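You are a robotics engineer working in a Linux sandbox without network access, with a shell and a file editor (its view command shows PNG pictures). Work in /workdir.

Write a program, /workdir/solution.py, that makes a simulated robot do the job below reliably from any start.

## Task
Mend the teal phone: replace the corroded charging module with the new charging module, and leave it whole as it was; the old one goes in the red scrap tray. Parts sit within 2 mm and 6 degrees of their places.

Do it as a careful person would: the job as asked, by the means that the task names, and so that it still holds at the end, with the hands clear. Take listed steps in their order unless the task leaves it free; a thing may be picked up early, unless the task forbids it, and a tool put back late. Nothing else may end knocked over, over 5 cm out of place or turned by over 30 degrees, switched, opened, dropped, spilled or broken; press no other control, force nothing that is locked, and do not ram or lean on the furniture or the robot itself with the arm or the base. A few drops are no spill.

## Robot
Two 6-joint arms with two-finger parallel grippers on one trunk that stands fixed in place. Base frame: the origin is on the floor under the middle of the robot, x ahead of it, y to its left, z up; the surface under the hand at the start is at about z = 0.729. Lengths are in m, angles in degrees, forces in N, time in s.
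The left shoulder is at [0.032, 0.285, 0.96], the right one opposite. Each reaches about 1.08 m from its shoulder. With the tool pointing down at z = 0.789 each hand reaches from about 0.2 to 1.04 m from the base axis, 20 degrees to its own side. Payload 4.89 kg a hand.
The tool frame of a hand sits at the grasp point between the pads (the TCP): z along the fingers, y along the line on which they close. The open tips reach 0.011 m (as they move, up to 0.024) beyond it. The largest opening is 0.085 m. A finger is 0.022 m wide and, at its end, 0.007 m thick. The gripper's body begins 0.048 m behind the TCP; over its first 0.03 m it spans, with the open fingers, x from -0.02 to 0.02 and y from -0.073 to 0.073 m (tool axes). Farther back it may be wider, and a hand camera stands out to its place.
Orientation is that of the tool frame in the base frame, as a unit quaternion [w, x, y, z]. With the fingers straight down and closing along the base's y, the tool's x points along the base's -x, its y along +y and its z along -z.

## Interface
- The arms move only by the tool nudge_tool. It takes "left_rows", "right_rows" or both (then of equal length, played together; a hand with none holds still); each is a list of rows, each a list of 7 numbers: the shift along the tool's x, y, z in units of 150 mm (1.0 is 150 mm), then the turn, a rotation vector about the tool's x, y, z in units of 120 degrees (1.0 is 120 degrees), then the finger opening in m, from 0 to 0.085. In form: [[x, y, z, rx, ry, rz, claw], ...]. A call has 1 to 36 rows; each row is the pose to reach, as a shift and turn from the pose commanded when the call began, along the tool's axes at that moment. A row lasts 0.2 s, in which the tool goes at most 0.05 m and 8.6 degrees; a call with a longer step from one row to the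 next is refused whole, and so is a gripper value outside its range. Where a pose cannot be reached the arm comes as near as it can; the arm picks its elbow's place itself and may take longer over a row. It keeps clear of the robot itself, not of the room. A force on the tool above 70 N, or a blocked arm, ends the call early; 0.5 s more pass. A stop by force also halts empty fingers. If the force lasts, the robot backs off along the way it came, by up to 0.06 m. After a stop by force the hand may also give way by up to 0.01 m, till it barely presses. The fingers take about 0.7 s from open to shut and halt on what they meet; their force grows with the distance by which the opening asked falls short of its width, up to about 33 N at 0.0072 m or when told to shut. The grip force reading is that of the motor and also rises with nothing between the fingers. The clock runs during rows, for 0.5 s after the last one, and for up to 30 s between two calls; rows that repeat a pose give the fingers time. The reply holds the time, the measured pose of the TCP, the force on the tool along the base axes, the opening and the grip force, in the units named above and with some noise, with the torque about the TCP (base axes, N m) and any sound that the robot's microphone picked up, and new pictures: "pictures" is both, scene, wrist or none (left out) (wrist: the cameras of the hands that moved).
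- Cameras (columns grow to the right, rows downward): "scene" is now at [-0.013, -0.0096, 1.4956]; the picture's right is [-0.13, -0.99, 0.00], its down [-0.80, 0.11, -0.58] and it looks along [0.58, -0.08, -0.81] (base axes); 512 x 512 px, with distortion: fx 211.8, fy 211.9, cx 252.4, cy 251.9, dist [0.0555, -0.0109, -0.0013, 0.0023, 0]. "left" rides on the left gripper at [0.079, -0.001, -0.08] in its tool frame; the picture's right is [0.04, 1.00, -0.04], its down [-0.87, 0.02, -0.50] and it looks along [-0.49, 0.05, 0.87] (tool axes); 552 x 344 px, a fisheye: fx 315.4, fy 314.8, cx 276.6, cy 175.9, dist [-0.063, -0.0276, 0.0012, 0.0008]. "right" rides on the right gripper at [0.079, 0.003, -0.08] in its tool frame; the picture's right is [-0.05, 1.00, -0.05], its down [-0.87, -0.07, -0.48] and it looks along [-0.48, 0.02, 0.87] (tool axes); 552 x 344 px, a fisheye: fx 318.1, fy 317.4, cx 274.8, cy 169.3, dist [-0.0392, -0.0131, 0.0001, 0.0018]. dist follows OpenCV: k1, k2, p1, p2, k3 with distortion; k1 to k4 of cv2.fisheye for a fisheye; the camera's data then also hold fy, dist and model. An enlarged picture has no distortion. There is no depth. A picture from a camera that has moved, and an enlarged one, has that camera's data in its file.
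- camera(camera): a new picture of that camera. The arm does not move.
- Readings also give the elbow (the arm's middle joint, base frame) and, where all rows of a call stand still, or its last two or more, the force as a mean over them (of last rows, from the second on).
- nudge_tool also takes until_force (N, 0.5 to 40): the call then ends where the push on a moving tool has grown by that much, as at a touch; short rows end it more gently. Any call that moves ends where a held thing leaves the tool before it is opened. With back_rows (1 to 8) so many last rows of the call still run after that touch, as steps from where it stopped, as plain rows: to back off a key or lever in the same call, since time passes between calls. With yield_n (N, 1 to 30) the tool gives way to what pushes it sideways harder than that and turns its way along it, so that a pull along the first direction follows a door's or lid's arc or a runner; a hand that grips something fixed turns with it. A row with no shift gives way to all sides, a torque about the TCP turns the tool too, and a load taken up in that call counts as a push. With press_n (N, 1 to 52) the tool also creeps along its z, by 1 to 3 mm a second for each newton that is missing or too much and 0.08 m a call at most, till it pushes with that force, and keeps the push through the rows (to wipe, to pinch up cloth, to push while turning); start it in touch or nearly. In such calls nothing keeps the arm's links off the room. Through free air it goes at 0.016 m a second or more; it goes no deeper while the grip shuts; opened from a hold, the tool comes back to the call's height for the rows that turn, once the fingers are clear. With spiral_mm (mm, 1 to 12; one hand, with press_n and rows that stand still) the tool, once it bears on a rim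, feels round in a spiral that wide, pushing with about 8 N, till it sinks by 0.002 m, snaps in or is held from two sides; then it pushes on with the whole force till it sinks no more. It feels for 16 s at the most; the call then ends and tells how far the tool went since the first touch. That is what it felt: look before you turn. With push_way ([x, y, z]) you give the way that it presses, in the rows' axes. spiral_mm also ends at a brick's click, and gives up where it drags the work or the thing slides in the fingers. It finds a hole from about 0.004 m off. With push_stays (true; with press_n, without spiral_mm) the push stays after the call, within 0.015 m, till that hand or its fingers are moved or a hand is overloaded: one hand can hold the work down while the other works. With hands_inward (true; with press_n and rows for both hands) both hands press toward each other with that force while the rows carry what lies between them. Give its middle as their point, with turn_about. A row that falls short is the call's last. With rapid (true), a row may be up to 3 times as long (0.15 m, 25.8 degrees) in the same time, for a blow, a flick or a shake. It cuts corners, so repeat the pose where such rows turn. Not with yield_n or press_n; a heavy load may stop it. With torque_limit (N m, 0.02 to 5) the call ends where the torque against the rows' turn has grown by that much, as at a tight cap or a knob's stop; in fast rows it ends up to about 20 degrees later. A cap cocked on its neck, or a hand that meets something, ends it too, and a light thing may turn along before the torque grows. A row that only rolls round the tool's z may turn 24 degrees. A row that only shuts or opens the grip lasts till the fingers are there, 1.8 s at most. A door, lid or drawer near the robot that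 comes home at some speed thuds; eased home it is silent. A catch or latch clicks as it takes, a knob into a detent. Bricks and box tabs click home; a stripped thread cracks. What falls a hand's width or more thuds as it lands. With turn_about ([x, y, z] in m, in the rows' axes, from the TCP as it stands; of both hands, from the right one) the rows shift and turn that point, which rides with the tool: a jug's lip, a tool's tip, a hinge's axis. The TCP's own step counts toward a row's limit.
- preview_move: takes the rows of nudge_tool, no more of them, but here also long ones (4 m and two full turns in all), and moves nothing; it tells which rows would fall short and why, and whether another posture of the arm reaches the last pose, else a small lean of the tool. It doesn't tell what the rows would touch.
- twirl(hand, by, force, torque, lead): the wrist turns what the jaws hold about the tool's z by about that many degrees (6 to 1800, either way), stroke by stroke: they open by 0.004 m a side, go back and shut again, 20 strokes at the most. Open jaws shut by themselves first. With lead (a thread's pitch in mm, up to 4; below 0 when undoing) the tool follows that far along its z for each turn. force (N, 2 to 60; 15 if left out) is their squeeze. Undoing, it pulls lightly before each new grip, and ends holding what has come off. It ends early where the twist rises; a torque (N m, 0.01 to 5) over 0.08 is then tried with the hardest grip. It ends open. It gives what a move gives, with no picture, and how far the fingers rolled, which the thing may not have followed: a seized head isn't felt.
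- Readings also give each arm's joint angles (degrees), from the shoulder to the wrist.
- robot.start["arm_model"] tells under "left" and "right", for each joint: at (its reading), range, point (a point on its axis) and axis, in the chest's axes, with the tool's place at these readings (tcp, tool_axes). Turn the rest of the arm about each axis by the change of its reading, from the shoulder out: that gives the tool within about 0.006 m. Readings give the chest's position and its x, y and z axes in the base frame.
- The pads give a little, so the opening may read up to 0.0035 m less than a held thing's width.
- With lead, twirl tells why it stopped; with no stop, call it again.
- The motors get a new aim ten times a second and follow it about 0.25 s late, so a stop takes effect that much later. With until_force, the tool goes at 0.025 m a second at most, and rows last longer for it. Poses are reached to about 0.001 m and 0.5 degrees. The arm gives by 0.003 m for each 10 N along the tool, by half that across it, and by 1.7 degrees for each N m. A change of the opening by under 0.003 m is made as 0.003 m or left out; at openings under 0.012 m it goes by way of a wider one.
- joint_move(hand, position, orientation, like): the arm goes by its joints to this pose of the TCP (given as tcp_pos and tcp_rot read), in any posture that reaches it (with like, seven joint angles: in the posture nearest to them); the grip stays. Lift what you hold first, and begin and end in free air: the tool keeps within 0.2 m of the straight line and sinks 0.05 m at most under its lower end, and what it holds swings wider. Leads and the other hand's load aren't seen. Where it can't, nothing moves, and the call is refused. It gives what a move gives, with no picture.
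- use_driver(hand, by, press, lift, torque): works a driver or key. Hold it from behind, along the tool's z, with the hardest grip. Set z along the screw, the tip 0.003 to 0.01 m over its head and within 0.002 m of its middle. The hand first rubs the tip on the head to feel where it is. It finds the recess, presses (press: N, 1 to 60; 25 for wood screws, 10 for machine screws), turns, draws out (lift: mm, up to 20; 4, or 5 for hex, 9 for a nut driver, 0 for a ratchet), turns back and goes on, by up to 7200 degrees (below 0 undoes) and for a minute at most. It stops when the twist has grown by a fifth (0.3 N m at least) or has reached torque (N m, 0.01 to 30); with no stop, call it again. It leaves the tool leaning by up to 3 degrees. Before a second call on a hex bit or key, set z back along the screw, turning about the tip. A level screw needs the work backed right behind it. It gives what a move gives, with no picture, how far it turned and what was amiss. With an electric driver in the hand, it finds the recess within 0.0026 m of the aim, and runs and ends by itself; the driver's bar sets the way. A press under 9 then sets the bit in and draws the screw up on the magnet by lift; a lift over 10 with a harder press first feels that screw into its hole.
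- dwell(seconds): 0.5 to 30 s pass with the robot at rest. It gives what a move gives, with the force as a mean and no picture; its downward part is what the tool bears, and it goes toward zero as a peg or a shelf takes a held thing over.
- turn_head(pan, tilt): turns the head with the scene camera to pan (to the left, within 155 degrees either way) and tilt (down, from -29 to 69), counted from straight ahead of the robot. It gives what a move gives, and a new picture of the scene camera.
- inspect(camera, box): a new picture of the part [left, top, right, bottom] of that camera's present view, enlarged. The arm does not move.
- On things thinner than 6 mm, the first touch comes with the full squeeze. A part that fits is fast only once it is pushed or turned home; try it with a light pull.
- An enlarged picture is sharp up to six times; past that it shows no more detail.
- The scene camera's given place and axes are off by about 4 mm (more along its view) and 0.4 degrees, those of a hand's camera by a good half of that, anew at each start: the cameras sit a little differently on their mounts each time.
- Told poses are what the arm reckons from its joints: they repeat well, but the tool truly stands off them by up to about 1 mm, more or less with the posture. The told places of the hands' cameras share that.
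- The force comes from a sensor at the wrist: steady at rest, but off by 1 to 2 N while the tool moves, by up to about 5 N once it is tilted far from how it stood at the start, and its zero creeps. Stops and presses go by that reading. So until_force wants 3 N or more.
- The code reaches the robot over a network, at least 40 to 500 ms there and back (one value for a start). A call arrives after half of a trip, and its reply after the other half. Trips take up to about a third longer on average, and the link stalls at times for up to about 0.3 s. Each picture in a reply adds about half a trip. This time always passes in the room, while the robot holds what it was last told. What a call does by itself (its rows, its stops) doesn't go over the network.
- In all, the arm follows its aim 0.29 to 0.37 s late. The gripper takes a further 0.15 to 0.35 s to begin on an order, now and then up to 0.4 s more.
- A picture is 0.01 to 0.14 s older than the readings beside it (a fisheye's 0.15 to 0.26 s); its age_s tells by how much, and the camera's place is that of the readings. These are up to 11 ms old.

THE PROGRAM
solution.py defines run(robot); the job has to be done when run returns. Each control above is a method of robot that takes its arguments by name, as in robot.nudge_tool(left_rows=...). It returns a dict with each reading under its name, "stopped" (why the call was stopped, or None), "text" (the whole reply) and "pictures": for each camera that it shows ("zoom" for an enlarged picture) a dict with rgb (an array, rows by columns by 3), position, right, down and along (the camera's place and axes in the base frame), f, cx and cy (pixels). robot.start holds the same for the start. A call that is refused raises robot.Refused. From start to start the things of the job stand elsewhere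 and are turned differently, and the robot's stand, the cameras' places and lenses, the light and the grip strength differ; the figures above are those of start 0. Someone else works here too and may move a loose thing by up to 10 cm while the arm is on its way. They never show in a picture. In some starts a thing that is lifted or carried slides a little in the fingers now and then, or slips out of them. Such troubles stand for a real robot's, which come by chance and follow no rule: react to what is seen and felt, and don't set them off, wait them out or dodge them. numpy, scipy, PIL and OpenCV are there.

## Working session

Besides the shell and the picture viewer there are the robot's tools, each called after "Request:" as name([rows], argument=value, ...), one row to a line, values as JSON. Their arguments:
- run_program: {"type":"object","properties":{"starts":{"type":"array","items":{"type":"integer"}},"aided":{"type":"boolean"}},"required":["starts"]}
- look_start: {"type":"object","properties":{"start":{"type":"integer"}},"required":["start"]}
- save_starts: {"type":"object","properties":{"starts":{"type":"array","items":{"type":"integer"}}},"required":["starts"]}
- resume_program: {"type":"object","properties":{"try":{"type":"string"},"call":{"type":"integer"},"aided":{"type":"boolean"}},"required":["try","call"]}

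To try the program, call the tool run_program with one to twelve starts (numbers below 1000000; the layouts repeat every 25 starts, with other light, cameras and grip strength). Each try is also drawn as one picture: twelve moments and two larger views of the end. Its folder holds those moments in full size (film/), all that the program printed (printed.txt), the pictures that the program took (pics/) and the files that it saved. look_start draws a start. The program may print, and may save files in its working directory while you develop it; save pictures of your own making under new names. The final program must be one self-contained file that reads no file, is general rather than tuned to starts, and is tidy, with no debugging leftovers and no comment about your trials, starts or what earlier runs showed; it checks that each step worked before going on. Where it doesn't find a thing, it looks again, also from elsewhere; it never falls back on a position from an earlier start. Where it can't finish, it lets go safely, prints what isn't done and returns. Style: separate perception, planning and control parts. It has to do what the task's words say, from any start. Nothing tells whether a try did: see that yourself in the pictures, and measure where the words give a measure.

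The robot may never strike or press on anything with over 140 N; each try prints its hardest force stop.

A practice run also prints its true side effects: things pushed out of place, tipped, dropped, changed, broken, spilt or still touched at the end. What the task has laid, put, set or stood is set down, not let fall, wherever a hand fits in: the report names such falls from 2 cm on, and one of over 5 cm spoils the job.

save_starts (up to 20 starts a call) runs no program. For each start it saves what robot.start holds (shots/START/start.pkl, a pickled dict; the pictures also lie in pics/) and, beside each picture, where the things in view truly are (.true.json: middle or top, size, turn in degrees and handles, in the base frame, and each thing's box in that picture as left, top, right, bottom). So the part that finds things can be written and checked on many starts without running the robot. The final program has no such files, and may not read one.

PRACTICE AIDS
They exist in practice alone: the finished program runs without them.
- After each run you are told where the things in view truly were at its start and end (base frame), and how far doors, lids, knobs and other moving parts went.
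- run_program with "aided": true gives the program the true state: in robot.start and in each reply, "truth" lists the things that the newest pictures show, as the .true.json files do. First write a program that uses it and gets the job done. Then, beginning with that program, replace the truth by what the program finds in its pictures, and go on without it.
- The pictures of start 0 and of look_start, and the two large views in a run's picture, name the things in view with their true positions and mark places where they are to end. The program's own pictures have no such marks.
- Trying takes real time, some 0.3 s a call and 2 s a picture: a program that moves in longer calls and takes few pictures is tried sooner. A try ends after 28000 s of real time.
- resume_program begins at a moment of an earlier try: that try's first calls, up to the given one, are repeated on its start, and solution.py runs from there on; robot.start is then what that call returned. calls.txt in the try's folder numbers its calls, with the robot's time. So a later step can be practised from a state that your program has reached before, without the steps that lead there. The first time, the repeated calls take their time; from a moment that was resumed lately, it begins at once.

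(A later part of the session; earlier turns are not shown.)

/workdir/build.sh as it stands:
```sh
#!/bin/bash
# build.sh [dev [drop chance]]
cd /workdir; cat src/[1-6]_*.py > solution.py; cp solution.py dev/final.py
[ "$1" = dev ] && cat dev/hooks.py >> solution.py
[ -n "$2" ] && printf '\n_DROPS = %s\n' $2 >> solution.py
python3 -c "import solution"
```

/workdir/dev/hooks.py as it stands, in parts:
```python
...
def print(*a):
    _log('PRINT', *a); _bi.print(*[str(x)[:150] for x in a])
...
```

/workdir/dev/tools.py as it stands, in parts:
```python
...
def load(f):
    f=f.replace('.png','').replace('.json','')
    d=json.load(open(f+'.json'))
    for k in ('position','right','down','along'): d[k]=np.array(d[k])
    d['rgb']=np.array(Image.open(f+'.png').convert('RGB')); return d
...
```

View /tmp/e.png

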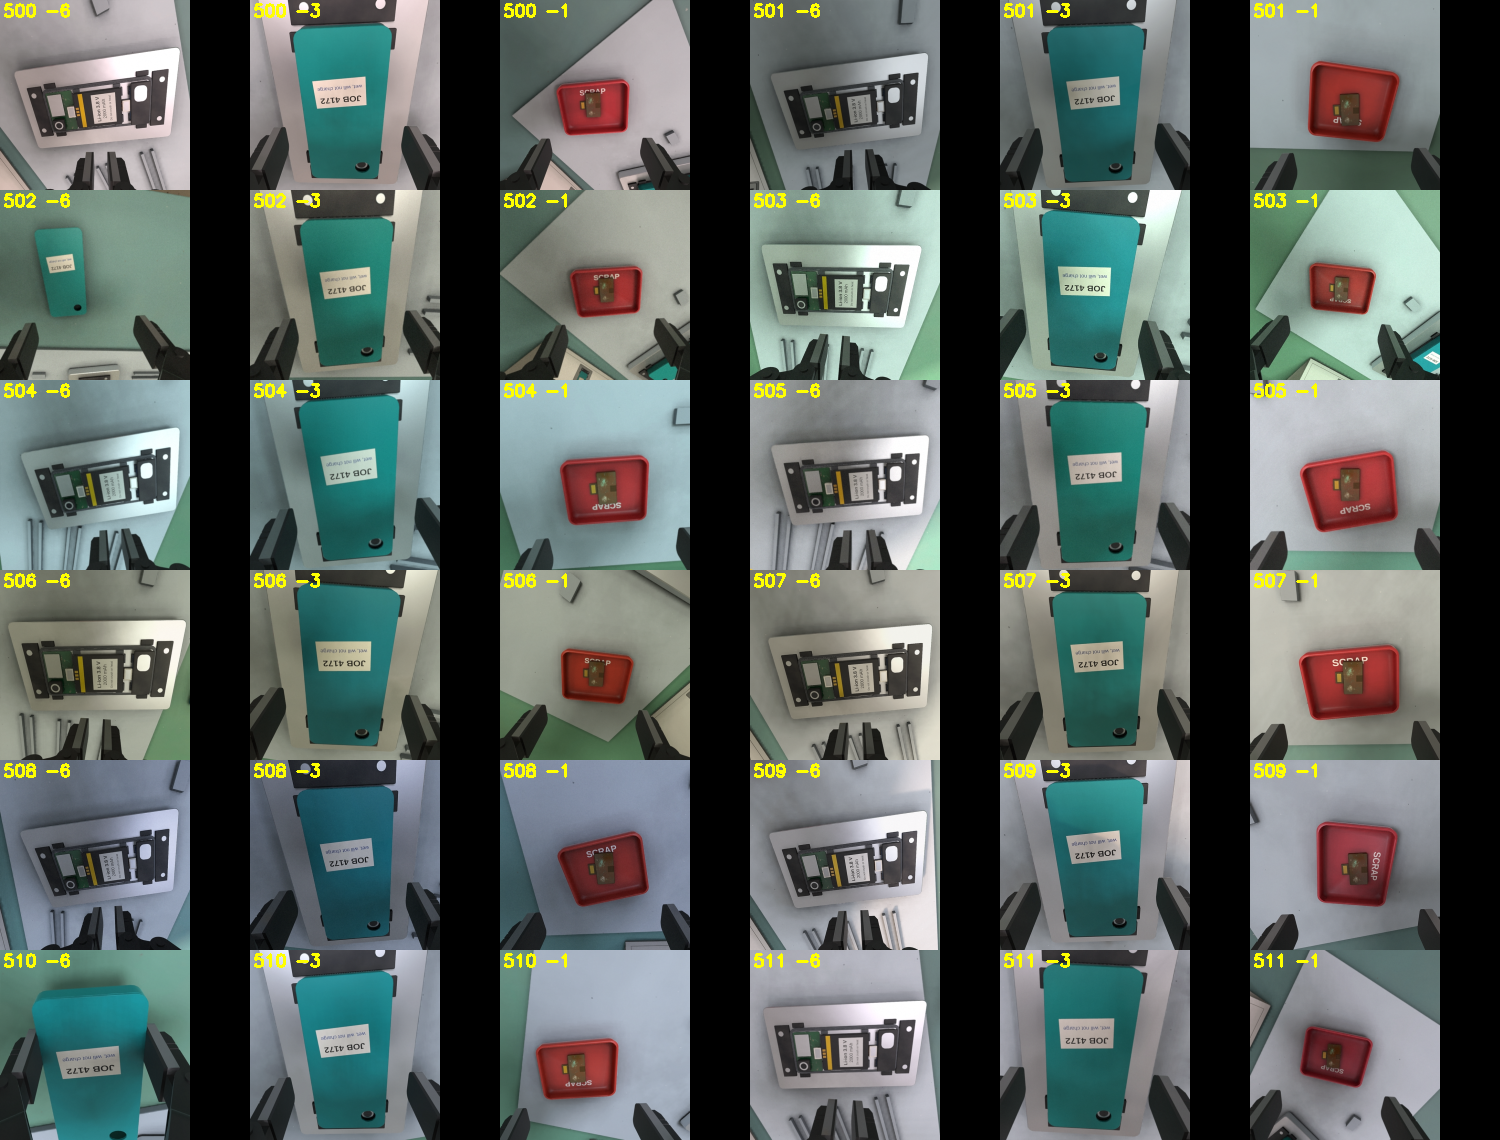

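Request:
run_program(starts=[513,514,515,516,517,518,519,520,521,522,523,524])

```text
start 513: the program ran to its end; ended at 857 s after 407 calls; force stops 1, the hardest at 70 N; side effects: none; picture: runs/075_start513/film.png
truly, at the start (base frame, m): phone body middle [0.868, 0.13, 0.754], turned -94.0 degrees; charging module middle [0.846, -0.008, 0.743], turned -85.0 degrees; teal back cover middle [0.868, 0.13, 0.757], turned -94.0 degrees; scrap top [0.926, -0.091, 0.737], turned -103.0 degrees; phone holder middle [0.868, 0.13, 0.742], turned -94.0 degrees; port repair parts board middle [0.9, 0.125, 0.733], turned -85.0 degrees
truly, at the end (base frame, m): phone body middle [0.868, 0.13, 0.754], turned -94.0 degrees; charging module middle [0.824, 0.133, 0.755], turned -94.0 degrees; teal back cover middle [0.868, 0.13, 0.757], turned -94.0 degrees; corroded charging module middle [0.932, -0.095, 0.739], turned -57.0 degrees; scrap top [0.926, -0.092, 0.737], turned -103.0 degrees
Trying again: the fingers did not close on the new module
Trying again: the fingers do not get down beside the new module
Trying again: stopped in row 3 (left hand): the force on the tool passed its limit at 70 N (the readings are from after the stop); the commanded pose is now the measured one
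Trying again: the fingers did not close on the new module
The phone is mended and the corroded module lies in the scrap tray.

start 514: the program ran to its end; ended at 552 s after 301 calls; force stops 0; side effects: none; picture: runs/075_start514/film.png
truly, at the start (base frame, m): phone body middle [0.676, 0.157, 0.767], turned -66.0 degrees; charging module middle [0.635, 0.001, 0.755], turned -93.0 degrees; teal back cover middle [0.676, 0.157, 0.771], turned -66.0 degrees; scrap top [0.73, -0.085, 0.75], turned 154.0 degrees; red scrap tray middle [0.73, -0.085, 0.756], turned 154.0 degrees; phone holder middle [0.676, 0.157, 0.755], turned -66.0 degrees
truly, at the end (base frame, m): phone body middle [0.676, 0.157, 0.767], turned -66.0 degrees; charging module middle [0.635, 0.139, 0.768], turned -66.0 degrees; teal back cover middle [0.676, 0.157, 0.771], turned -66.0 degrees; corroded charging module middle [0.734, -0.091, 0.752], turned -115.0 degrees; scrap top [0.731, -0.085, 0.75], turned 154.0 degrees
The phone is mended and the corroded module lies in the scrap tray.

start 515: the program ran to its end; ended at 568 s after 305 calls; force stops 0; side effects: none; picture: runs/075_start515/film.png
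truly, at the start (base frame, m): phone body middle [0.785, 0.095, 0.763], turned -92.0 degrees; charging module middle [0.755, -0.059, 0.75], turned -101.0 degrees; teal back cover middle [0.785, 0.095, 0.766], turned -92.0 degrees; scrap top [0.813, -0.172, 0.745], turned 64.0 degrees; phone holder middle [0.785, 0.095, 0.75], turned -92.0 degrees; port repair parts board middle [0.809, 0.078, 0.741], turned -88.0 degrees; red scrap tray middle [0.813, -0.172, 0.751], turned 64.0 degrees
truly, at the end (base frame, m): phone body middle [0.785, 0.095, 0.763], turned -92.0 degrees; charging module middle [0.741, 0.096, 0.763], turned -92.0 degrees; teal back cover middle [0.785, 0.095, 0.766], turned -92.0 degrees; corroded charging module middle [0.815, -0.174, 0.747], turned -66.0 degrees; scrap top [0.813, -0.172, 0.745], turned 64.0 degrees
The phone is mended and the corroded module lies in the scrap tray.

start 516: the program ran to its end; ended at 644 s after 334 calls; force stops 0; side effects: none; picture: runs/075_start516/film.png
truly, at the start (base frame, m): phone body middle [0.722, 0.098, 0.765], turned -79.0 degrees; charging module middle [0.685, -0.005, 0.751], turned -85.0 degrees; teal back cover middle [0.722, 0.098, 0.769], turned -79.0 degrees; scrap top [0.776, -0.085, 0.745], turned 72.0 degrees; port repair parts board middle [0.738, 0.127, 0.741], turned -85.0 degrees; phone holder middle [0.722, 0.098, 0.751], turned -79.0 degrees; red scrap tray middle [0.776, -0.085, 0.751], turned 72.0 degrees; port repair leaflet middle [1.013, 0.169, 0.866], turned -86.0 degrees
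truly, at the end (base frame, m): phone body middle [0.722, 0.098, 0.765], turned -79.0 degrees; charging module middle [0.674, 0.088, 0.766], turned -79.0 degrees; teal back cover middle [0.722, 0.098, 0.769], turned -79.0 degrees; corroded charging module middle [0.773, -0.091, 0.747], turned 160.0 degrees; scrap top [0.776, -0.085, 0.745], turned 72.0 degrees
Trying again: stopped in row 8 (left hand): the held thing left the tool; the commanded pose is now the measured one
The phone is mended and the corroded module lies in the scrap tray.

start 517: the program ran to its end; ended at 649 s after 296 calls; force stops 0; side effects: none; picture: runs/075_start517/film.png
truly, at the start (base frame, m): phone body middle [0.615, 0.079, 0.754], turned -78.0 degrees; charging module middle [0.584, -0.052, 0.742], turned -93.0 degrees; teal back cover middle [0.615, 0.079, 0.757], turned -78.0 degrees; scrap top [0.652, -0.166, 0.737], turned -170.0 degrees; red scrap tray middle [0.652, -0.166, 0.744], turned -170.0 degrees; phone holder middle [0.615, 0.079, 0.742], turned -78.0 degrees; port repair parts board middle [0.642, 0.077, 0.733], turned -88.0 degrees
truly, at the end (base frame, m): phone body middle [0.614, 0.079, 0.754], turned -78.0 degrees; charging module middle [0.572, 0.071, 0.755], turned -78.0 degrees; teal back cover middle [0.614, 0.079, 0.757], turned -78.0 degrees; corroded charging module middle [0.645, -0.161, 0.739], turned 90.0 degrees; scrap top [0.652, -0.166, 0.737], turned -170.0 degrees
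The phone is mended and the corroded module lies in the scrap tray.

start 518: the program ran to its end; ended at 605 s after 326 calls; force stops 0; side effects: none; picture: runs/075_start518/film.png
truly, at the start (base frame, m): phone body middle [0.646, -0.037, 0.756], turned -81.0 degrees; charging module middle [0.569, -0.173, 0.742], turned 67.0 degrees; teal back cover middle [0.646, -0.037, 0.76], turned -81.0 degrees; scrap top [0.638, -0.289, 0.736], turned -90.0 degrees; red scrap tray middle [0.638, -0.289, 0.742], turned -90.0 degrees; phone holder middle [0.646, -0.037, 0.743], turned -81.0 degrees; port repair parts board middle [0.648, -0.048, 0.733], turned -95.0 degrees
truly, at the end (base frame, m): phone body middle [0.646, -0.036, 0.756], turned -81.0 degrees; charging module middle [0.598, -0.044, 0.757], turned -81.0 degrees; teal back cover middle [0.646, -0.036, 0.76], turned -81.0 degrees; corroded charging module middle [0.64, -0.286, 0.739], turned -90.0 degrees; scrap top [0.638, -0.288, 0.736], turned -90.0 degrees
Trying again: stopped in row 9 (right hand): the held thing left the tool; the commanded pose is now the measured one
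The phone is mended and the corroded module lies in the scrap tray.

start 519: the program ran to its end; ended at 615 s after 320 calls; force stops 0; side effects: none; picture: runs/075_start519/film.png
truly, at the start (base frame, m): phone body middle [0.697, 0.084, 0.765], turned -92.0 degrees; charging module middle [0.63, -0.058, 0.753], turned 63.0 degrees; teal back cover middle [0.697, 0.084, 0.769], turned -92.0 degrees; scrap top [0.704, -0.183, 0.747], turned 87.0 degrees; red scrap tray middle [0.704, -0.183, 0.753], turned 87.0 degrees; phone holder middle [0.697, 0.084, 0.753], turned -92.0 degrees; port repair parts board middle [0.702, 0.065, 0.743], turned -92.0 degrees
truly, at the end (base frame, m): phone body middle [0.698, 0.084, 0.765], turned -92.0 degrees; charging module middle [0.653, 0.085, 0.766], turned -92.0 degrees; teal back cover middle [0.698, 0.084, 0.769], turned -92.0 degrees; corroded charging module middle [0.701, -0.186, 0.749], turned -180.0 degrees; scrap top [0.704, -0.183, 0.747], turned 87.0 degrees
The phone is mended and the corroded module lies in the scrap tray.

start 520: the program ran to its end; ended at 585 s after 310 calls; force stops 0; side effects: none; picture: runs/075_start520/film.png
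truly, at the start (base frame, m): phone body middle [0.72, -0.034, 0.754], turned -91.0 degrees; charging module middle [0.669, -0.139, 0.74], turned -91.0 degrees; teal back cover middle [0.72, -0.034, 0.758], turned -91.0 degrees; scrap top [0.744, -0.26, 0.734], turned 23.0 degrees; red scrap tray middle [0.744, -0.26, 0.741], turned 23.0 degrees; phone holder middle [0.72, -0.034, 0.74], turned -91.0 degrees; port repair parts board middle [0.74, -0.017, 0.73], turned -96.0 degrees; port repair leaflet middle [0.995, -0.129, 0.855], turned -96.0 degrees
truly, at the end (base frame, m): phone body middle [0.721, -0.034, 0.754], turned -91.0 degrees; charging module middle [0.671, -0.034, 0.755], turned -91.0 degrees; teal back cover middle [0.721, -0.034, 0.758], turned -91.0 degrees; corroded charging module middle [0.738, -0.259, 0.737], turned 115.0 degrees; scrap top [0.744, -0.259, 0.734], turned 23.0 degrees
The phone is mended and the corroded module lies in the scrap tray.

start 521: the program ran to its end; ended at 648 s after 308 calls; force stops 0; side effects: none; picture: runs/075_start521/film.png
truly, at the start (base frame, m): phone body middle [0.642, 0.032, 0.756], turned -88.0 degrees; charging module middle [0.599, -0.082, 0.742], turned -89.0 degrees; teal back cover middle [0.642, 0.032, 0.759], turned -88.0 degrees; scrap top [0.679, -0.167, 0.736], turned -71.0 degrees; phone holder middle [0.642, 0.032, 0.742], turned -88.0 degrees; red scrap tray middle [0.679, -0.167, 0.742], turned -71.0 degrees; port repair parts board middle [0.649, 0.052, 0.732], turned -85.0 degrees; port repair leaflet middle [0.918, 0.074, 0.857], turned -85.0 degrees
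truly, at the end (base frame, m): phone body middle [0.642, 0.032, 0.756], turned -88.0 degrees; charging module middle [0.594, 0.031, 0.756], turned -88.0 degrees; teal back cover middle [0.642, 0.032, 0.759], turned -88.0 degrees; corroded charging module middle [0.675, -0.174, 0.738], turned -165.0 degrees; scrap top [0.679, -0.167, 0.736], turned -71.0 degrees
The phone is mended and the corroded module lies in the scrap tray.

start 522: the program ran to its end; ended at 684 s after 305 calls; force stops 0; side effects: none; picture: runs/075_start522/film.png
truly, at the start (base frame, m): phone body middle [0.648, 0.077, 0.768], turned -82.0 degrees; charging module middle [0.602, -0.03, 0.756], turned 86.0 degrees; teal back cover middle [0.648, 0.077, 0.772], turned -82.0 degrees; scrap top [0.712, -0.14, 0.75], turned -55.0 degrees; red scrap tray middle [0.712, -0.14, 0.756], turned -55.0 degrees; port repair parts board middle [0.658, 0.107, 0.746], turned -84.0 degrees; phone holder middle [0.648, 0.077, 0.755], turned -82.0 degrees; port repair leaflet middle [0.929, 0.133, 0.87], turned -82.0 degrees
truly, at the end (base frame, m): phone body middle [0.649, 0.077, 0.768], turned -82.0 degrees; charging module middle [0.603, 0.071, 0.769], turned -82.0 degrees; teal back cover middle [0.649, 0.077, 0.772], turned -83.0 degrees; corroded charging module middle [0.716, -0.143, 0.752], turned -145.0 degrees; scrap top [0.712, -0.14, 0.75], turned -55.0 degrees
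The phone is mended and the corroded module lies in the scrap tray.

start 523: the program ran to its end; ended at 563 s after 301 calls; force stops 0; side effects: none; picture: runs/075_start523/film.png
truly, at the start (base frame, m): phone body middle [0.65, -0.015, 0.765], turned -92.0 degrees; charging module middle [0.6, -0.165, 0.751], turned -116.0 degrees; teal back cover middle [0.65, -0.015, 0.769], turned -92.0 degrees; scrap top [0.664, -0.272, 0.746], turned 20.0 degrees; red scrap tray middle [0.664, -0.272, 0.752], turned 20.0 degrees; phone holder middle [0.65, -0.015, 0.752], turned -92.0 degrees; port repair parts board middle [0.679, -0.035, 0.742], turned -95.0 degrees
truly, at the end (base frame, m): phone body middle [0.65, -0.015, 0.765], turned -92.0 degrees; charging module middle [0.602, -0.013, 0.766], turned -92.0 degrees; teal back cover middle [0.65, -0.015, 0.769], turned -92.0 degrees; corroded charging module middle [0.657, -0.27, 0.748], turned 105.0 degrees; scrap top [0.664, -0.272, 0.746], turned 20.0 degrees
The phone is mended and the corroded module lies in the scrap tray.

start 524: the program ran to its end; ended at 606 s after 305 calls; force stops 0; side effects: none; picture: runs/075_start524/film.png
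truly, at the start (base frame, m): phone body middle [0.7, 0.11, 0.764], turned -101.0 degrees; charging module middle [0.653, -0.006, 0.751], turned -88.0 degrees; teal back cover middle [0.7, 0.11, 0.767], turned -101.0 degrees; scrap top [0.737, -0.112, 0.745], turned 4.0 degrees; red scrap tray middle [0.737, -0.112, 0.75], turned 4.0 degrees; port repair parts board middle [0.703, 0.136, 0.741], turned -84.0 degrees; phone holder middle [0.7, 0.11, 0.751], turned -101.0 degrees
truly, at the end (base frame, m): phone body middle [0.7, 0.11, 0.764], turned -101.0 degrees; charging module middle [0.654, 0.119, 0.765], turned -101.0 degrees; teal back cover middle [0.7, 0.11, 0.767], turned -101.0 degrees; corroded charging module middle [0.731, -0.11, 0.747], turned 90.0 degrees; scrap top [0.737, -0.112, 0.745], turned 4.0 degrees
The phone is mended and the corroded module lies in the scrap tray.
```

```bash
cd /workdir; cat dev/zooms.py; ls runs/075_start513/pics | grep png | tr '\n' ' '; grep -n -v nudge runs/075_start513/calls.txt | cut -d: -f2 | tr '\n' ';'
```

```text
import sys,glob,cv2,numpy as np
d=sys.argv[1]; a,b=int(sys.argv[2]),int(sys.argv[3]); cols=int(sys.argv[4]); W=int(sys.argv[5])
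z=[f for f in sorted(glob.glob(f'runs/{d}/pics/*_zoom.png')) if a<=int(f.split('/')[-1][:3])<=b]
tiles=[]
for f in z:
    im=cv2.imread(f); s=min(W/im.shape[1],W/im.shape[0]); im=cv2.resize(im,None,fx=s,fy=s,interpolation=cv2.INTER_AREA)
    t=np.zeros((W,W,3),np.uint8); t[:im.shape[0],:im.shape[1]]=im[:W,:W]
    cv2.putText(t,f.split('/')[-1][:3],(3,16),0,0.55,(0,255,255),2); tiles.append(t)
while len(tiles)%cols: tiles.append(np.zeros((W,W,3),np.uint8))
cv2.imwrite('/tmp/o.png',np.vstack([np.hstack(tiles[i:i+cols]) for i in range(0,len(tiles),cols)]))
000_left.png 000_right.png 000_scene.png 004_scene.png 005_zoom.png 007_zoom.png 010_scene.png 011_zoom.png 014_zoom.png 017_zoom.png 019_zoom.png 022_zoom.png 030_zoom.png 033_zoom.png 036_zoom.png 046_zoom.png 059_zoom.png 061_zoom.png 072_zoom.png 083_zoom.png 085_zoom.png 095_zoom.png 106_zoom.png 108_zoom.png 111_zoom.png 113_zoom.png 123_zoom.png 133_zoom.png 135_zoom.png 147_zoom.png 148_zoom.png 157_zoom.png 159_zoom.png 162_zoom.png 164_zoom.png 166_zoom.png 169_zoom.png 171_zoom.png 173_zoom.png 175_zoom.png 188_zoom.png 190_zoom.png 192_zoom.png 194_zoom.png 204_zoom.png 206_zoom.png 217_zoom.png 220_zoom.png 222_zoom.png 224_zoom.png 235_zoom.png 237_zoom.png 254_zoom.png 256_zoom.png 258_zoom.png 268_zoom.png 276_zoom.png 285_zoom.png 294_zoom.png 311_zoom.png 313_zoom.png 321_zoom.png 330_zoom.png 344_zoom.png 347_zoom.png 355_zoom.png 363_zoom.png 384_zoom.png 386_zoom.png 395_zoom.png 403_zoom.png 421_zoom.png 423_zoom.png 432_zoom.png 440_zoom.png 456_zoom.png 458_zoom.png 3 8.3 s turn_head;4 9.0 s inspect;6 11.6 s inspect;8 15.6 s turn_head;9 16.1 s inspect;11 23.6 s inspect;13 30.4 s inspect;15 34.7 s inspect;17 37.9 s inspect;23 54.3 s inspect;25 61.5 s inspect;27 67.1 s inspect;35 83.5 s inspect;44 102.4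 s inspect;46 107.8 s inspect;54 123.7 s inspect;63 142.4 s inspect;65 148.4 s inspect;73 164.6 s inspect;82 183.1 s inspect;84 188.4 s inspect;86 192.9 s inspect;88 197.6 s inspect;96 215.3 s inspect;105 233.0 s inspect;107 236.7 s inspect;117 258.1 s inspect;118 258.7 s inspect;126 273.4 s inspect;128 278.1 s inspect;130 283.6 s inspect;132 288.0 s inspect;134 293.5 s inspect;136 299.4 s inspect;138 301.7 s inspect;140 309.6 s inspect;142 314.3 s inspect;153 335.6 s inspect;155 340.3 s inspect;157 344.3 s inspect;159 349.7 s inspect;168 367.4 s inspect;170 371.6 s inspect;180 390.3 s inspect;182 395.8 s inspect;184 399.8 s inspect;186 404.6 s inspect;196 425.9 s inspect;198 431.3 s inspect;213 469.7 s inspect;215 475.5 s inspect;217 482.3 s inspect;226 501.9 s inspect;234 519.6 s inspect;242 537.7 s inspect;250 550.7 s inspect;266 580.4 s inspect;268 585.6 s inspect;276 602.9 s inspect;284 616.7 s inspect;298 643.0 s inspect;300 649.0 s inspect;308 665.8 s inspect;316 678.0 s inspect;336 714.2 s inspect;338 719.9 s inspect;346 737.0 s inspect;354 749.2 s inspect;371 780.8 s inspect;373 786.4 s inspect;381 803.8 s inspect;389 816.4 s inspect;404 846.6 s inspect;406 850.3 s inspect;
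```

```bash
cd /workdir && python3 dev/zooms.py 075_start513 171 294 6 290
```

```text
(no output)
```

View /tmp/o.png

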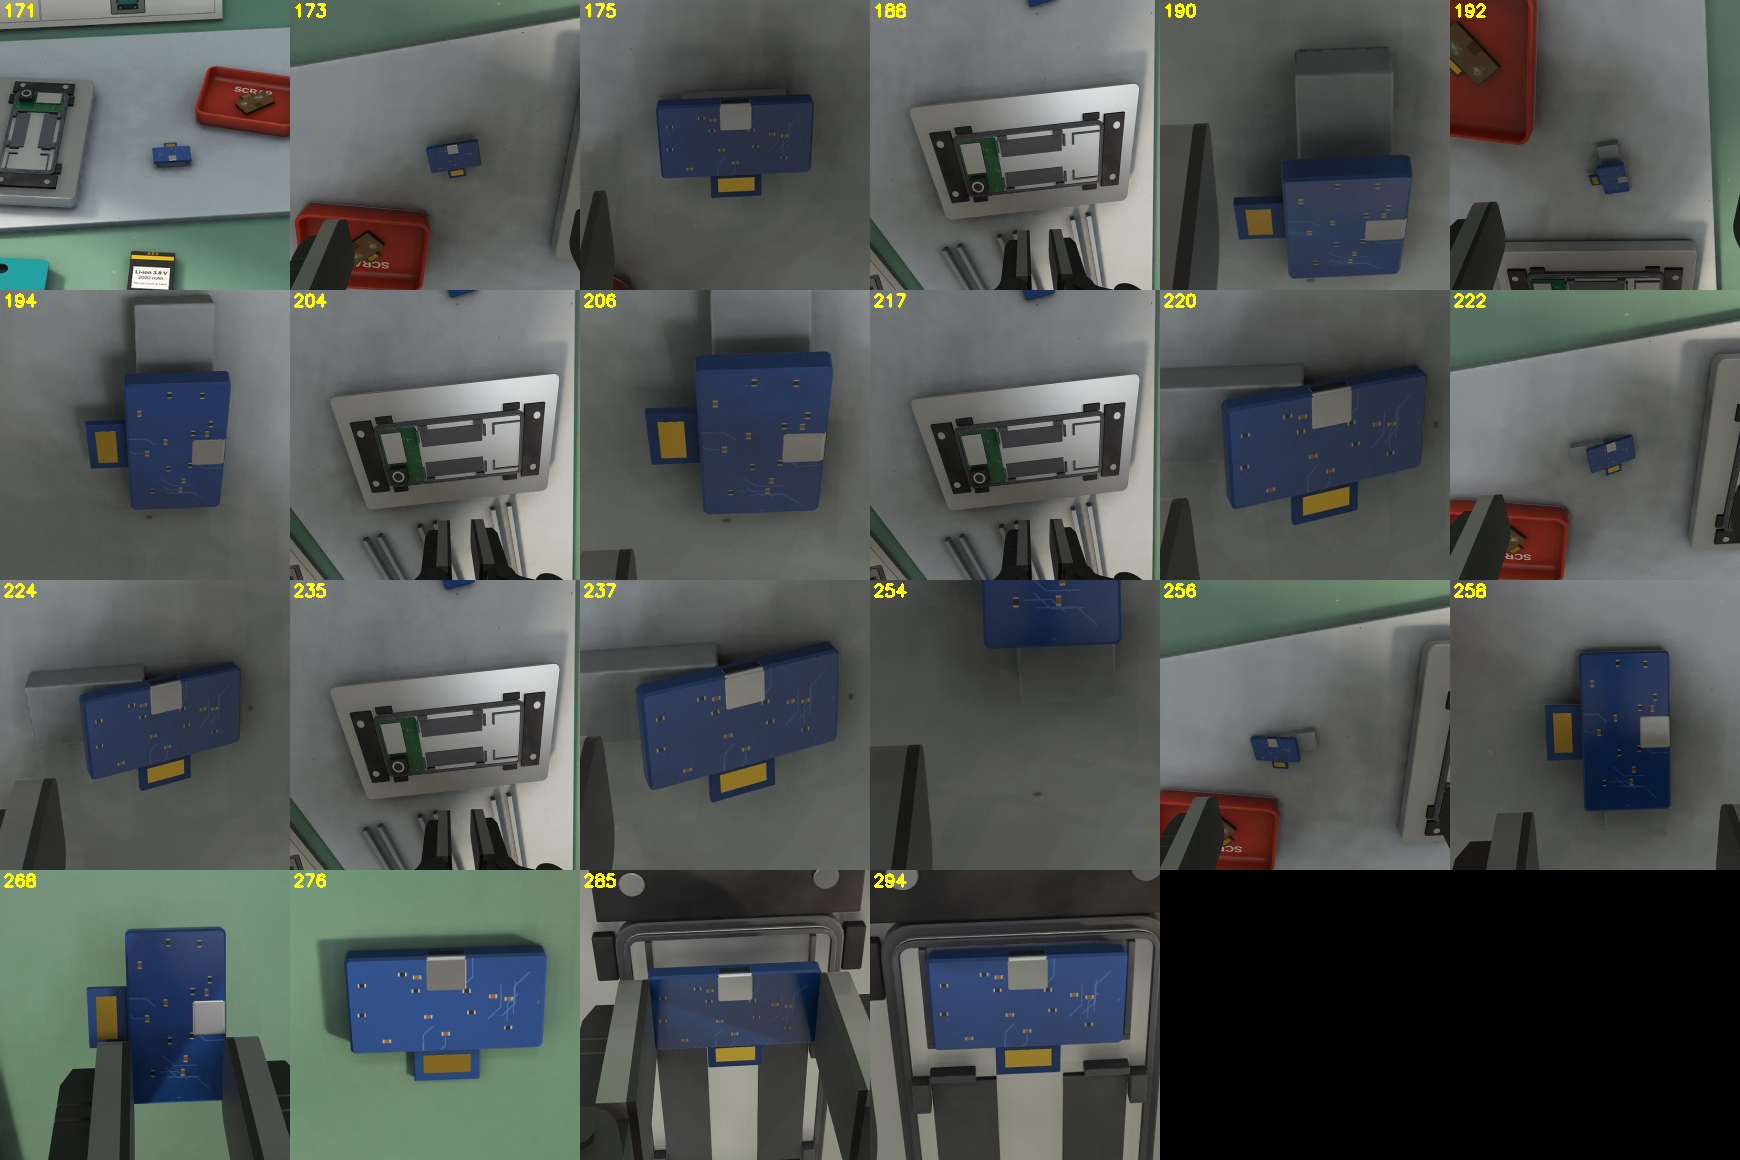

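```bash
cd /workdir && sed -n 142,153p runs/075_start513/calls.txt | tr '\n' ';'; echo; sed -n 170,180p runs/075_start513/calls.txt | tr '\n' ';'; ./build.sh dev
```

```text
142 314.3 s inspect;143 317.6 s nudge_tool;144 319.9 s nudge_tool;145 322.0 s nudge_tool;146 323.5 s nudge_tool;147 325.0 s nudge_tool;148 326.5 s nudge_tool;149 328.1 s nudge_tool;150 329.6 s nudge_tool;151 330.7 s nudge_tool;152 335.3 s nudge_tool;153 335.6 s inspect;
170 371.6 s inspect;171 375.0 s nudge_tool;172 377.6 s nudge_tool;173 378.9 s nudge_tool;174 381.2 s nudge_tool;175 382.8 s nudge_tool;176 384.4 s nudge_tool;177 385.9 s nudge_tool;178 387.1 s nudge_tool;179 390.0 s nudge_tool;180 390.3 s inspect;
```

Request:
run_program(starts=[513,538,563,588])

```text
start 513: the program ran to its end; ended at 636 s after 311 calls; force stops 0; side effects: none; picture: runs/076_start513/film.png
truly, at the start (base frame, m): phone body middle [0.868, 0.13, 0.754], turned -94.0 degrees; charging module middle [0.846, -0.008, 0.743], turned -85.0 degrees; teal back cover middle [0.868, 0.13, 0.757], turned -94.0 degrees; scrap top [0.926, -0.091, 0.737], turned -103.0 degrees; phone holder middle [0.868, 0.13, 0.742], turned -94.0 degrees; port repair parts board middle [0.9, 0.125, 0.733], turned -85.0 degrees
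truly, at the end (base frame, m): phone body middle [0.868, 0.13, 0.754], turned -94.0 degrees; charging module middle [0.824, 0.133, 0.755], turned -94.0 degrees; teal back cover middle [0.868, 0.13, 0.757], turned -94.0 degrees; corroded charging module middle [0.931, -0.094, 0.739], turned -59.0 degrees; scrap top [0.926, -0.091, 0.737], turned -103.0 degrees
The phone is mended and the corroded module lies in the scrap tray.

start 538: the program ran to its end; ended at 555 s after 318 calls; force stops 0; side effects: none; picture: runs/076_start538/film.png
truly, at the start (base frame, m): phone body middle [0.868, 0.13, 0.754], turned -94.0 degrees; charging module middle [0.846, -0.008, 0.743], turned -85.0 degrees; teal back cover middle [0.868, 0.13, 0.757], turned -94.0 degrees; scrap top [0.926, -0.091, 0.737], turned -103.0 degrees; red scrap tray middle [0.926, -0.091, 0.742], turned -103.0 degrees; phone holder middle [0.868, 0.13, 0.742], turned -94.0 degrees; port repair parts board middle [0.9, 0.125, 0.733], turned -85.0 degrees
truly, at the end (base frame, m): phone body middle [0.868, 0.13, 0.754], turned -94.0 degrees; charging module middle [0.824, 0.133, 0.755], turned -94.0 degrees; teal back cover middle [0.868, 0.13, 0.757], turned -94.0 degrees; corroded charging module middle [0.932, -0.094, 0.739], turned -60.0 degrees; scrap top [0.926, -0.091, 0.737], turned -103.0 degrees
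The phone is mended and the corroded module lies in the scrap tray.

start 563: the program ran to its end; ended at 687 s after 311 calls; force stops 0; side effects: none; picture: runs/076_start563/film.png
truly, at the start (base frame, m): phone body middle [0.868, 0.13, 0.754], turned -94.0 degrees; charging module middle [0.846, -0.008, 0.743], turned -85.0 degrees; teal back cover middle [0.868, 0.13, 0.757], turned -94.0 degrees; scrap top [0.926, -0.091, 0.737], turned -103.0 degrees; phone holder middle [0.868, 0.13, 0.742], turned -94.0 degrees; port repair parts board middle [0.9, 0.125, 0.733], turned -85.0 degrees; red scrap tray middle [0.926, -0.091, 0.742], turned -103.0 degrees
truly, at the end (base frame, m): phone body middle [0.868, 0.13, 0.754], turned -94.0 degrees; charging module middle [0.824, 0.133, 0.755], turned -94.0 degrees; teal back cover middle [0.868, 0.13, 0.757], turned -94.0 degrees; corroded charging module middle [0.932, -0.094, 0.739], turned -60.0 degrees; scrap top [0.926, -0.091, 0.737], turned -103.0 degrees
The phone is mended and the corroded module lies in the scrap tray.

start 588: the program ran to its end; ended at 681 s after 337 calls; force stops 0; side effects: none; picture: runs/076_start588/film.png
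truly, at the start (base frame, m): phone body middle [0.868, 0.13, 0.754], turned -94.0 degrees; charging module middle [0.846, -0.008, 0.743], turned -85.0 degrees; teal back cover middle [0.868, 0.13, 0.757], turned -94.0 degrees; scrap top [0.926, -0.091, 0.737], turned -103.0 degrees
truly, at the end (base frame, m): phone body middle [0.868, 0.13, 0.754], turned -94.0 degrees; charging module middle [0.824, 0.133, 0.755], turned -94.0 degrees; teal back cover middle [0.868, 0.13, 0.757], turned -94.0 degrees; corroded charging module middle [0.934, -0.096, 0.739], turned -58.0 degrees; scrap top [0.926, -0.091, 0.737], turned -103.0 degrees
Trying again: stopped in row 6 (left hand): the held thing left the tool; the commanded pose is now the measured one
The phone is mended and the corroded module lies in the scrap tray.
```

```bash
cd /workdir && for s in 513 538 563 588; do echo == $s; awk '/== put_in new module/{f=1} f&&/-carry/{exit} f' runs/076_start$s/log.txt | tail -11 | cut -c1-175; done; python3 dev/zooms.py 076_start513 160 190 6 290
```

```text
== 513
138 301.0   fit new module [32, 33] score 0.96 seat (31.2 -140.4 -11.5 | 8.6 0.4 0.0) chg (0.1 -0.0 -0.2 | 0.0 -0.1 -10.0) 
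138 301.0   fit new module [32, 33] score 0.96 seat (31.2 -140.4 -11.5 | 8.6 0.4 -0.0) chg (0.1 0.0 -0.2 | -0.0 -0.1 10.0) 
138 301.0   fit new module [33] score 0.93 seat (31.2 -140.4 -11.5 | 8.6 0.2 0.0) chg (0.1 -0.0 -0.1 | 0.0 -0.2 0.0) 
138 301.0  -grasp new module
139 304.8     mvL   tip (-16.8 -140.7 20.4 | 8.6 -0.2 -0.0) err [0.34 0.27 0.26] w 42.9/42.8 g 0 f [0.5 0.1 0. ] 
140 307.1     mvL F tip (-16.6 -140.8 -1.9 | 8.6 -0.2 -0.0) err [ 0.14  0.37 -0.24] w 42.9/42.8 g 0 f [ 0.3 -0.9 -0.2] 
141 309.2     mvL F tip (-16.5 -140.3 -8.3 | 8.6 -0.2 -0.0) err [ 0.04 -0.13 -0.24] w 42.9/42.8 g 0 f [ 0.4 -0.2  0.7] 
142 311.0     mvL   tip (-16.4 -140.3 -9.2 | 8.6 -0.1 -0.0) err [-0.06 -0.13 -0.14] w 37.7/35.8 g 19 f [ 0.  -0.2  0.4] 
143 312.5     mvL   tip (-16.5 -140.2 -9.2 | 8.6 -0.1 -0.0) err [-0.06 -0.23 -0.14] w 37.7/32.8 g 19 f [-0.1 -0.3  0.7] 
143 312.5   hold Hold(width=41.8, depth=3.4, at=(0, 0), yaw=0.0, play=5, tight=False, lean=0)
144 314.1     mvL   tip (-16.9 -140.0 -1.0 | 8.6 -0.1 -0.0) err [ 0.34 -0.43 -0.34] w 37.7/32.8 g 18 f [ 0.2 -0.4 -0.6] 
== 538
138 258.4   fit new module [32, 33] score 0.95 seat (31.6 -140.1 -13.0 | 8.5 -0.2 -0.1) chg (0.2 -0.1 -0.3 | 0.1 -0.3 -9.9) 
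138 258.4   fit new module [32, 33] score 0.95 seat (31.6 -140.1 -13.0 | 8.5 -0.2 -0.1) chg (0.2 0.0 -0.3 | -0.0 -0.3 10.1) 
138 258.4   fit new module [33] score 0.92 seat (30.9 -140.4 -12.0 | 8.6 0.1 0.1) chg (-0.7 -0.2 1.1 | 0.1 0.3 0.2) 
138 258.4  -grasp new module
139 261.3     mvL   tip (-16.9 -141.3 20.9 | 8.6 0.2 0.1) err [ 0.1   0.93 -0.36] w 42.9/42.7 g 0 f [-0.4 -0.7  0.1] 
140 263.4     mvL F tip (-16.4 -141.4 -2.3 | 8.6 0.2 0.1) err [-0.4   1.03 -0.33] w 42.9/42.7 g 0 f [1.3 0.4 0.6] 
141 265.2     mvL F tip (-16.5 -141.3 -8.5 | 8.6 0.2 0.1) err [-0.3   0.93 -0.53] w 42.9/42.7 g 0 f [1.1 0.4 0.8] 
142 266.7     mvL   tip (-16.4 -141.4 -9.2 | 8.6 -0.3 -0.0) err [-0.1   1.03 -0.53] w 37.8/35.7 g 20 f [0.4 0.4 0.8] 
143 267.9     mvL   tip (-16.4 -141.4 -9.2 | 8.6 -0.3 -0.0) err [-0.1   1.03 -0.53] w 37.8/32.7 g 20 f [0.4 0.2 0.4] 
143 267.9   hold Hold(width=41.8, depth=3.4, at=(0, 0), yaw=0.0, play=5, tight=False, lean=0)
144 269.2     mvL   tip (-16.5 -141.5 -1.8 | 8.6 -0.3 -0.0) err [0.   1.13 0.07] w 37.8/32.7 g 21 f [ 1.5  0.7 -0.3] 
== 563
138 323.0   fit new module [32, 33] score 0.95 seat (31.2 -140.1 -11.9 | 8.5 0.5 -0.0) chg (-0.1 0.0 0.1 | -0.0 0.1 -10.0) 
138 323.0   fit new module [32, 33] score 0.95 seat (31.2 -140.1 -11.9 | 8.5 0.5 -0.1) chg (-0.1 -0.0 0.1 | 0.0 0.1 10.0) 
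138 323.0   fit new module [33] score 0.93 seat (31.2 -140.1 -11.9 | 8.5 0.3 0.0) chg (-0.0 0.0 -0.0 | 0.0 -0.3 0.1) 
138 323.0  -grasp new module
139 326.8     mvL   tip (-16.5 -140.4 20.7 | 8.5 -0.1 0.2) err [ 0.13  0.41 -0.06] w 43.2/42.7 g 0 f [-0.5 -1.2  0.4] 
140 329.4     mvL F tip (-16.7 -140.1 -2.7 | 8.5 -0.1 0.2) err [0.23 0.01 0.21] w 43.2/42.7 g 0 f [-0.3 -0.2  0.5] 
141 331.7     mvL F tip (-16.6 -139.9 -8.9 | 8.5 -0.1 0.2) err [ 0.13 -0.09  0.01] w 43.2/42.7 g 0 f [-0.4 -0.2  0.9] 
142 334.0     mvL   tip (-16.8 -140.1 -9.8 | 8.5 0.0 -0.3) err [ 0.33 -0.19  0.11] w 37.7/35.7 g 18 f [-0.6 -0.6  1. ] 
143 335.7     mvL   tip (-16.8 -140.1 -9.7 | 8.5 0.0 -0.3) err [ 0.33 -0.19  0.01] w 37.7/32.7 g 26 f [-0.5 -0.5  1.2] 
143 335.7   hold Hold(width=41.8, depth=3.4, at=(0, 0), yaw=0.0, play=5, tight=False, lean=0)
144 337.4     mvL   tip (-16.5 -140.2 -0.9 | 8.5 0.0 -0.3) err [ 0.03 -0.09 -0.79] w 37.7/32.7 g 26 f [-0.2 -0.4  0.2] 
== 588
165 358.3   fit new module [34, 35] score 0.94 seat (31.9 -140.3 -12.2 | 8.5 0.1 -0.2) chg (0.1 -0.0 -0.2 | 0.0 -0.1 -9.9) 
165 358.3   fit new module [34, 35] score 0.95 seat (31.9 -140.3 -12.2 | 8.5 0.1 -0.2) chg (0.1 0.0 -0.2 | -0.0 -0.1 10.0) 
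165 358.3   fit new module [35] score 0.96 seat (31.7 -140.4 -11.8 | 8.5 0.1 -0.1) chg (-0.2 -0.1 0.4 | 0.1 0.0 0.1) 
165 358.3  -grasp new module
166 361.9     mvL   tip (-15.7 -140.5 21.6 | 8.3 -0.0 0.1) err [-0.41  0.15 -0.93] w 43.1/42.8 g 0 f [ 0.1 -1.   1.2] 
167 364.2     mvL F tip (-15.6 -140.7 -2.2 | 8.8 0.1 -0.5) err [-0.51  0.15 -0.22] w 43.1/42.8 g 0 f [ 0.6 -0.6  0.7] 
168 366.2     mvL F tip (-15.6 -140.6 -8.8 | 8.8 0.1 -0.5) err [-0.51  0.05 -0.02] w 43.1/42.8 g 0 f [ 0.  -0.5  0.7] 
169 367.9     mvL   tip (-15.6 -140.7 -9.5 | 8.8 0.1 -0.5) err [-0.51  0.15 -0.12] w 37.6/35.8 g 21 f [ 0.2 -0.5  0.7] 
170 369.4     mvL   tip (-15.6 -140.7 -9.5 | 8.8 0.1 -0.5) err [-0.51  0.15 -0.12] w 37.6/32.8 g 26 f [-0.2 -0.7  0.7] 
170 369.4   hold Hold(width=41.8, depth=3.4, at=(0, 0), yaw=0.0, play=5, tight=False, lean=0)
171 370.9     mvL   tip (-15.6 -140.8 -2.1 | 8.8 0.1 -0.5) err [-0.51  0.25  0.48] w 37.6/32.8 g 26 f [ 0.4 -0.5 -0.2] 
```

```bash
cd /workdir && cat > solution.py <<'E'
def run(robot):
    s = robot.start
    print(s["time"], s["left_tcp_pos"], s["left_tcp_rot"], s["left_gripper_width"], s["left_wrist_force"], (s["stopped"] or "")[:80], [l for l in s["text"].splitlines() if l.startswith("heard")])
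E
cp solution.py dev/probe.py; python3 - <<'E'
import pickle
st,c=pickle.load(open('/workdir/runs/076_start513/calls.pkl','rb'))
for i in range(136,143): print(i+1,c[i][0],c[i][2].get('left_tcp_pos'),c[i][2].get('left_tcp_rot'),c[i][2].get('left_gripper_width'))
E
cat runs/075_start513/pics/175_zoom.json | head -30; ls runs/076_start513/pics | grep zoom.png | sed -n 30,36p
```

```text
137 nudge_tool [0.8434, -0.0092, 0.7939] [0.002, -0.042, 0.999, 0.0] 0.0541
138 inspect None None None
139 nudge_tool [0.8423, -0.0102, 0.7939] [0.002, -0.042, 0.999, 0.0] 0.0429
140 nudge_tool [0.8425, -0.0103, 0.7716] [0.002, -0.042, 0.999, 0.0] 0.0429
141 nudge_tool [0.8426, -0.0098, 0.7652] [0.002, -0.042, 0.999, 0.0] 0.0429
142 nudge_tool [0.8427, -0.0098, 0.7651] [0.001, -0.042, 0.999, 0.0] 0.0377
143 nudge_tool [0.8427, -0.0097, 0.7651] [0.001, -0.042, 0.999, 0.0] 0.0377
{"position": [0.7595, -0.021, 0.8779], "right": [-0.0743, 0.9955, 0.0587], "down": [0.8736, 0.0365, 0.4853], "along": [0.481, 0.0874, -0.8723], "f": 1200.7, "cx": 301.8, "cy": 205.5, "age_s": 0.219}164_zoom.png
166_zoom.png
168_zoom.png
170_zoom.png
179_zoom.png
189_zoom.png
207_zoom.png
```

Request:
resume_program(try="075_start513", call=145)

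```text
start 513: the program ran to its end; ended at 322 s after 0 calls; force stops 0; side effects: the hand isn't clear of cp module; picture: runs/077_start513/film.png
truly, at the start (base frame, m): phone body middle [0.868, 0.13, 0.754], turned -94.0 degrees; charging module middle [0.846, -0.008, 0.743], turned -85.0 degrees; teal back cover middle [0.868, 0.13, 0.757], turned -94.0 degrees; scrap top [0.926, -0.091, 0.737], turned -103.0 degrees; phone holder middle [0.868, 0.13, 0.742], turned -94.0 degrees; port repair parts board middle [0.9, 0.125, 0.733], turned -85.0 degrees
truly, at the end (base frame, m): phone body middle [0.867, 0.13, 0.754], turned -94.0 degrees; charging module middle [0.846, -0.008, 0.743], turned -85.0 degrees; link strip middle [0.585, 0.26, 0.728], turned -94.0 degrees; speaker box middle [0.677, 0.257, 0.729], turned -94.0 degrees; flat battery middle [0.694, 0.011, 0.728], turned -94.0 degrees; teal back cover middle [0.645, 0.137, 0.731], turned -94.0 degrees; corroded charging module middle [0.932, -0.095, 0.739], turned -57.0 degrees; scrap top [0.926, -0.091, 0.737], turned -103.0 degrees; red scrap tray middle [0.926, -0.091, 0.742], turned -103.0 degrees; phone holder middle [0.867, 0.13, 0.742], turned -94.0 degrees; port repair parts board middle [0.9, 0.125, 0.733], turned -85.0 degrees; port repair leaflet middle [1.168, 0.148, 0.858], turned -85.0 degrees
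322.0 [0.843, -0.0099, 0.7652] [-0.001, -0.045, 0.999, -0.003] 0.0432 [0.7, 0.1, 0.2]  []
```

Request:
resume_program(try="075_start513", call=146)

```text
start 513: the program ran to its end; ended at 324 s after 0 calls; force stops 0; side effects: cp module is still touched; picture: runs/078_start513/film.png
truly, at the start (base frame, m): phone body middle [0.868, 0.13, 0.754], turned -94.0 degrees; charging module middle [0.846, -0.008, 0.743], turned -85.0 degrees; teal back cover middle [0.868, 0.13, 0.757], turned -94.0 degrees; scrap top [0.926, -0.091, 0.737], turned -103.0 degrees; phone holder middle [0.868, 0.13, 0.742], turned -94.0 degrees; port repair parts board middle [0.9, 0.125, 0.733], turned -85.0 degrees
truly, at the end (base frame, m): phone body middle [0.867, 0.13, 0.754], turned -94.0 degrees; charging module middle [0.846, 0.003, 0.744], turned -84.0 degrees; link strip middle [0.585, 0.26, 0.728], turned -94.0 degrees; speaker box middle [0.677, 0.257, 0.729], turned -94.0 degrees; flat battery middle [0.694, 0.011, 0.728], turned -94.0 degrees; teal back cover middle [0.645, 0.137, 0.731], turned -94.0 degrees; corroded charging module middle [0.932, -0.095, 0.739], turned -57.0 degrees; scrap top [0.926, -0.091, 0.737], turned -103.0 degrees; red scrap tray middle [0.926, -0.091, 0.742], turned -103.0 degrees; phone holder middle [0.867, 0.13, 0.742], turned -94.0 degrees; port repair parts board middle [0.9, 0.125, 0.733], turned -85.0 degrees; port repair leaflet middle [1.168, 0.148, 0.858], turned -85.0 degrees
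323.5 [0.8428, -0.009, 0.7648] [-0.001, -0.045, 0.999, -0.002] 0.0317 [0.3, 1.5, 0.5] stopped in row 1 (left hand): the held thing left the tool; the commanded pose i []
```

Request:
resume_program(try="075_start513", call=147)

```text
start 513: the program ran to its end; ended at 325 s after 0 calls; force stops 0; side effects: cp module is still touched; picture: runs/079_start513/film.png
truly, at the start (base frame, m): phone body middle [0.868, 0.13, 0.754], turned -94.0 degrees; charging module middle [0.846, -0.008, 0.743], turned -85.0 degrees; teal back cover middle [0.868, 0.13, 0.757], turned -94.0 degrees; scrap top [0.926, -0.091, 0.737], turned -103.0 degrees; phone holder middle [0.868, 0.13, 0.742], turned -94.0 degrees; port repair parts board middle [0.9, 0.125, 0.733], turned -85.0 degrees
truly, at the end (base frame, m): phone body middle [0.867, 0.13, 0.754], turned -94.0 degrees; charging module middle [0.845, 0.005, 0.743], turned -85.0 degrees; link strip middle [0.585, 0.26, 0.728], turned -94.0 degrees; speaker box middle [0.677, 0.257, 0.729], turned -94.0 degrees; flat battery middle [0.694, 0.011, 0.728], turned -94.0 degrees; teal back cover middle [0.645, 0.137, 0.731], turned -94.0 degrees; corroded charging module middle [0.932, -0.095, 0.739], turned -57.0 degrees; scrap top [0.926, -0.091, 0.737], turned -103.0 degrees; red scrap tray middle [0.926, -0.091, 0.742], turned -103.0 degrees; phone holder middle [0.867, 0.13, 0.742], turned -94.0 degrees; port repair parts board middle [0.9, 0.125, 0.733], turned -85.0 degrees; port repair leaflet middle [1.168, 0.148, 0.858], turned -85.0 degrees
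325.0 [0.8428, -0.0103, 0.7653] [0.0, -0.04, 0.999, 0.002] 0.0356 [-0.4, -0.1, 0.6]  []
```

Request:
resume_program(try="075_start513", call=175)

```text
start 513: the program ran to its end; ended at 383 s after 0 calls; force stops 1, the hardest at 70 N; side effects: cp module is still touched; picture: runs/080_start513/film.png
truly, at the start (base frame, m): phone body middle [0.868, 0.13, 0.754], turned -94.0 degrees; charging module middle [0.846, -0.008, 0.743], turned -85.0 degrees; teal back cover middle [0.868, 0.13, 0.757], turned -94.0 degrees; scrap top [0.926, -0.091, 0.737], turned -103.0 degrees; phone holder middle [0.868, 0.13, 0.742], turned -94.0 degrees; port repair parts board middle [0.9, 0.125, 0.733], turned -85.0 degrees
truly, at the end (base frame, m): phone body middle [0.867, 0.13, 0.754], turned -94.0 degrees; charging module middle [0.848, 0.008, 0.743], turned -86.0 degrees; link strip middle [0.585, 0.26, 0.728], turned -94.0 degrees; speaker box middle [0.677, 0.257, 0.729], turned -94.0 degrees; flat battery middle [0.694, 0.011, 0.728], turned -94.0 degrees; teal back cover middle [0.645, 0.137, 0.731], turned -94.0 degrees; corroded charging module middle [0.932, -0.095, 0.739], turned -57.0 degrees; scrap top [0.926, -0.091, 0.737], turned -103.0 degrees; phone holder middle [0.867, 0.13, 0.742], turned -94.0 degrees; port repair parts board middle [0.9, 0.125, 0.733], turned -85.0 degrees; red scrap tray middle [0.926, -0.091, 0.742], turned -103.0 degrees; port repair leaflet middle [1.168, 0.148, 0.858], turned -85.0 degrees
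382.8 [0.8415, 0.0164, 0.7661] [0.129, 0.724, -0.662, 0.144] 0.0156 [0.8, -1.1, 0.7] stopped in row 3 (left hand): the force on the tool passed its limit at 70 N (th []
```

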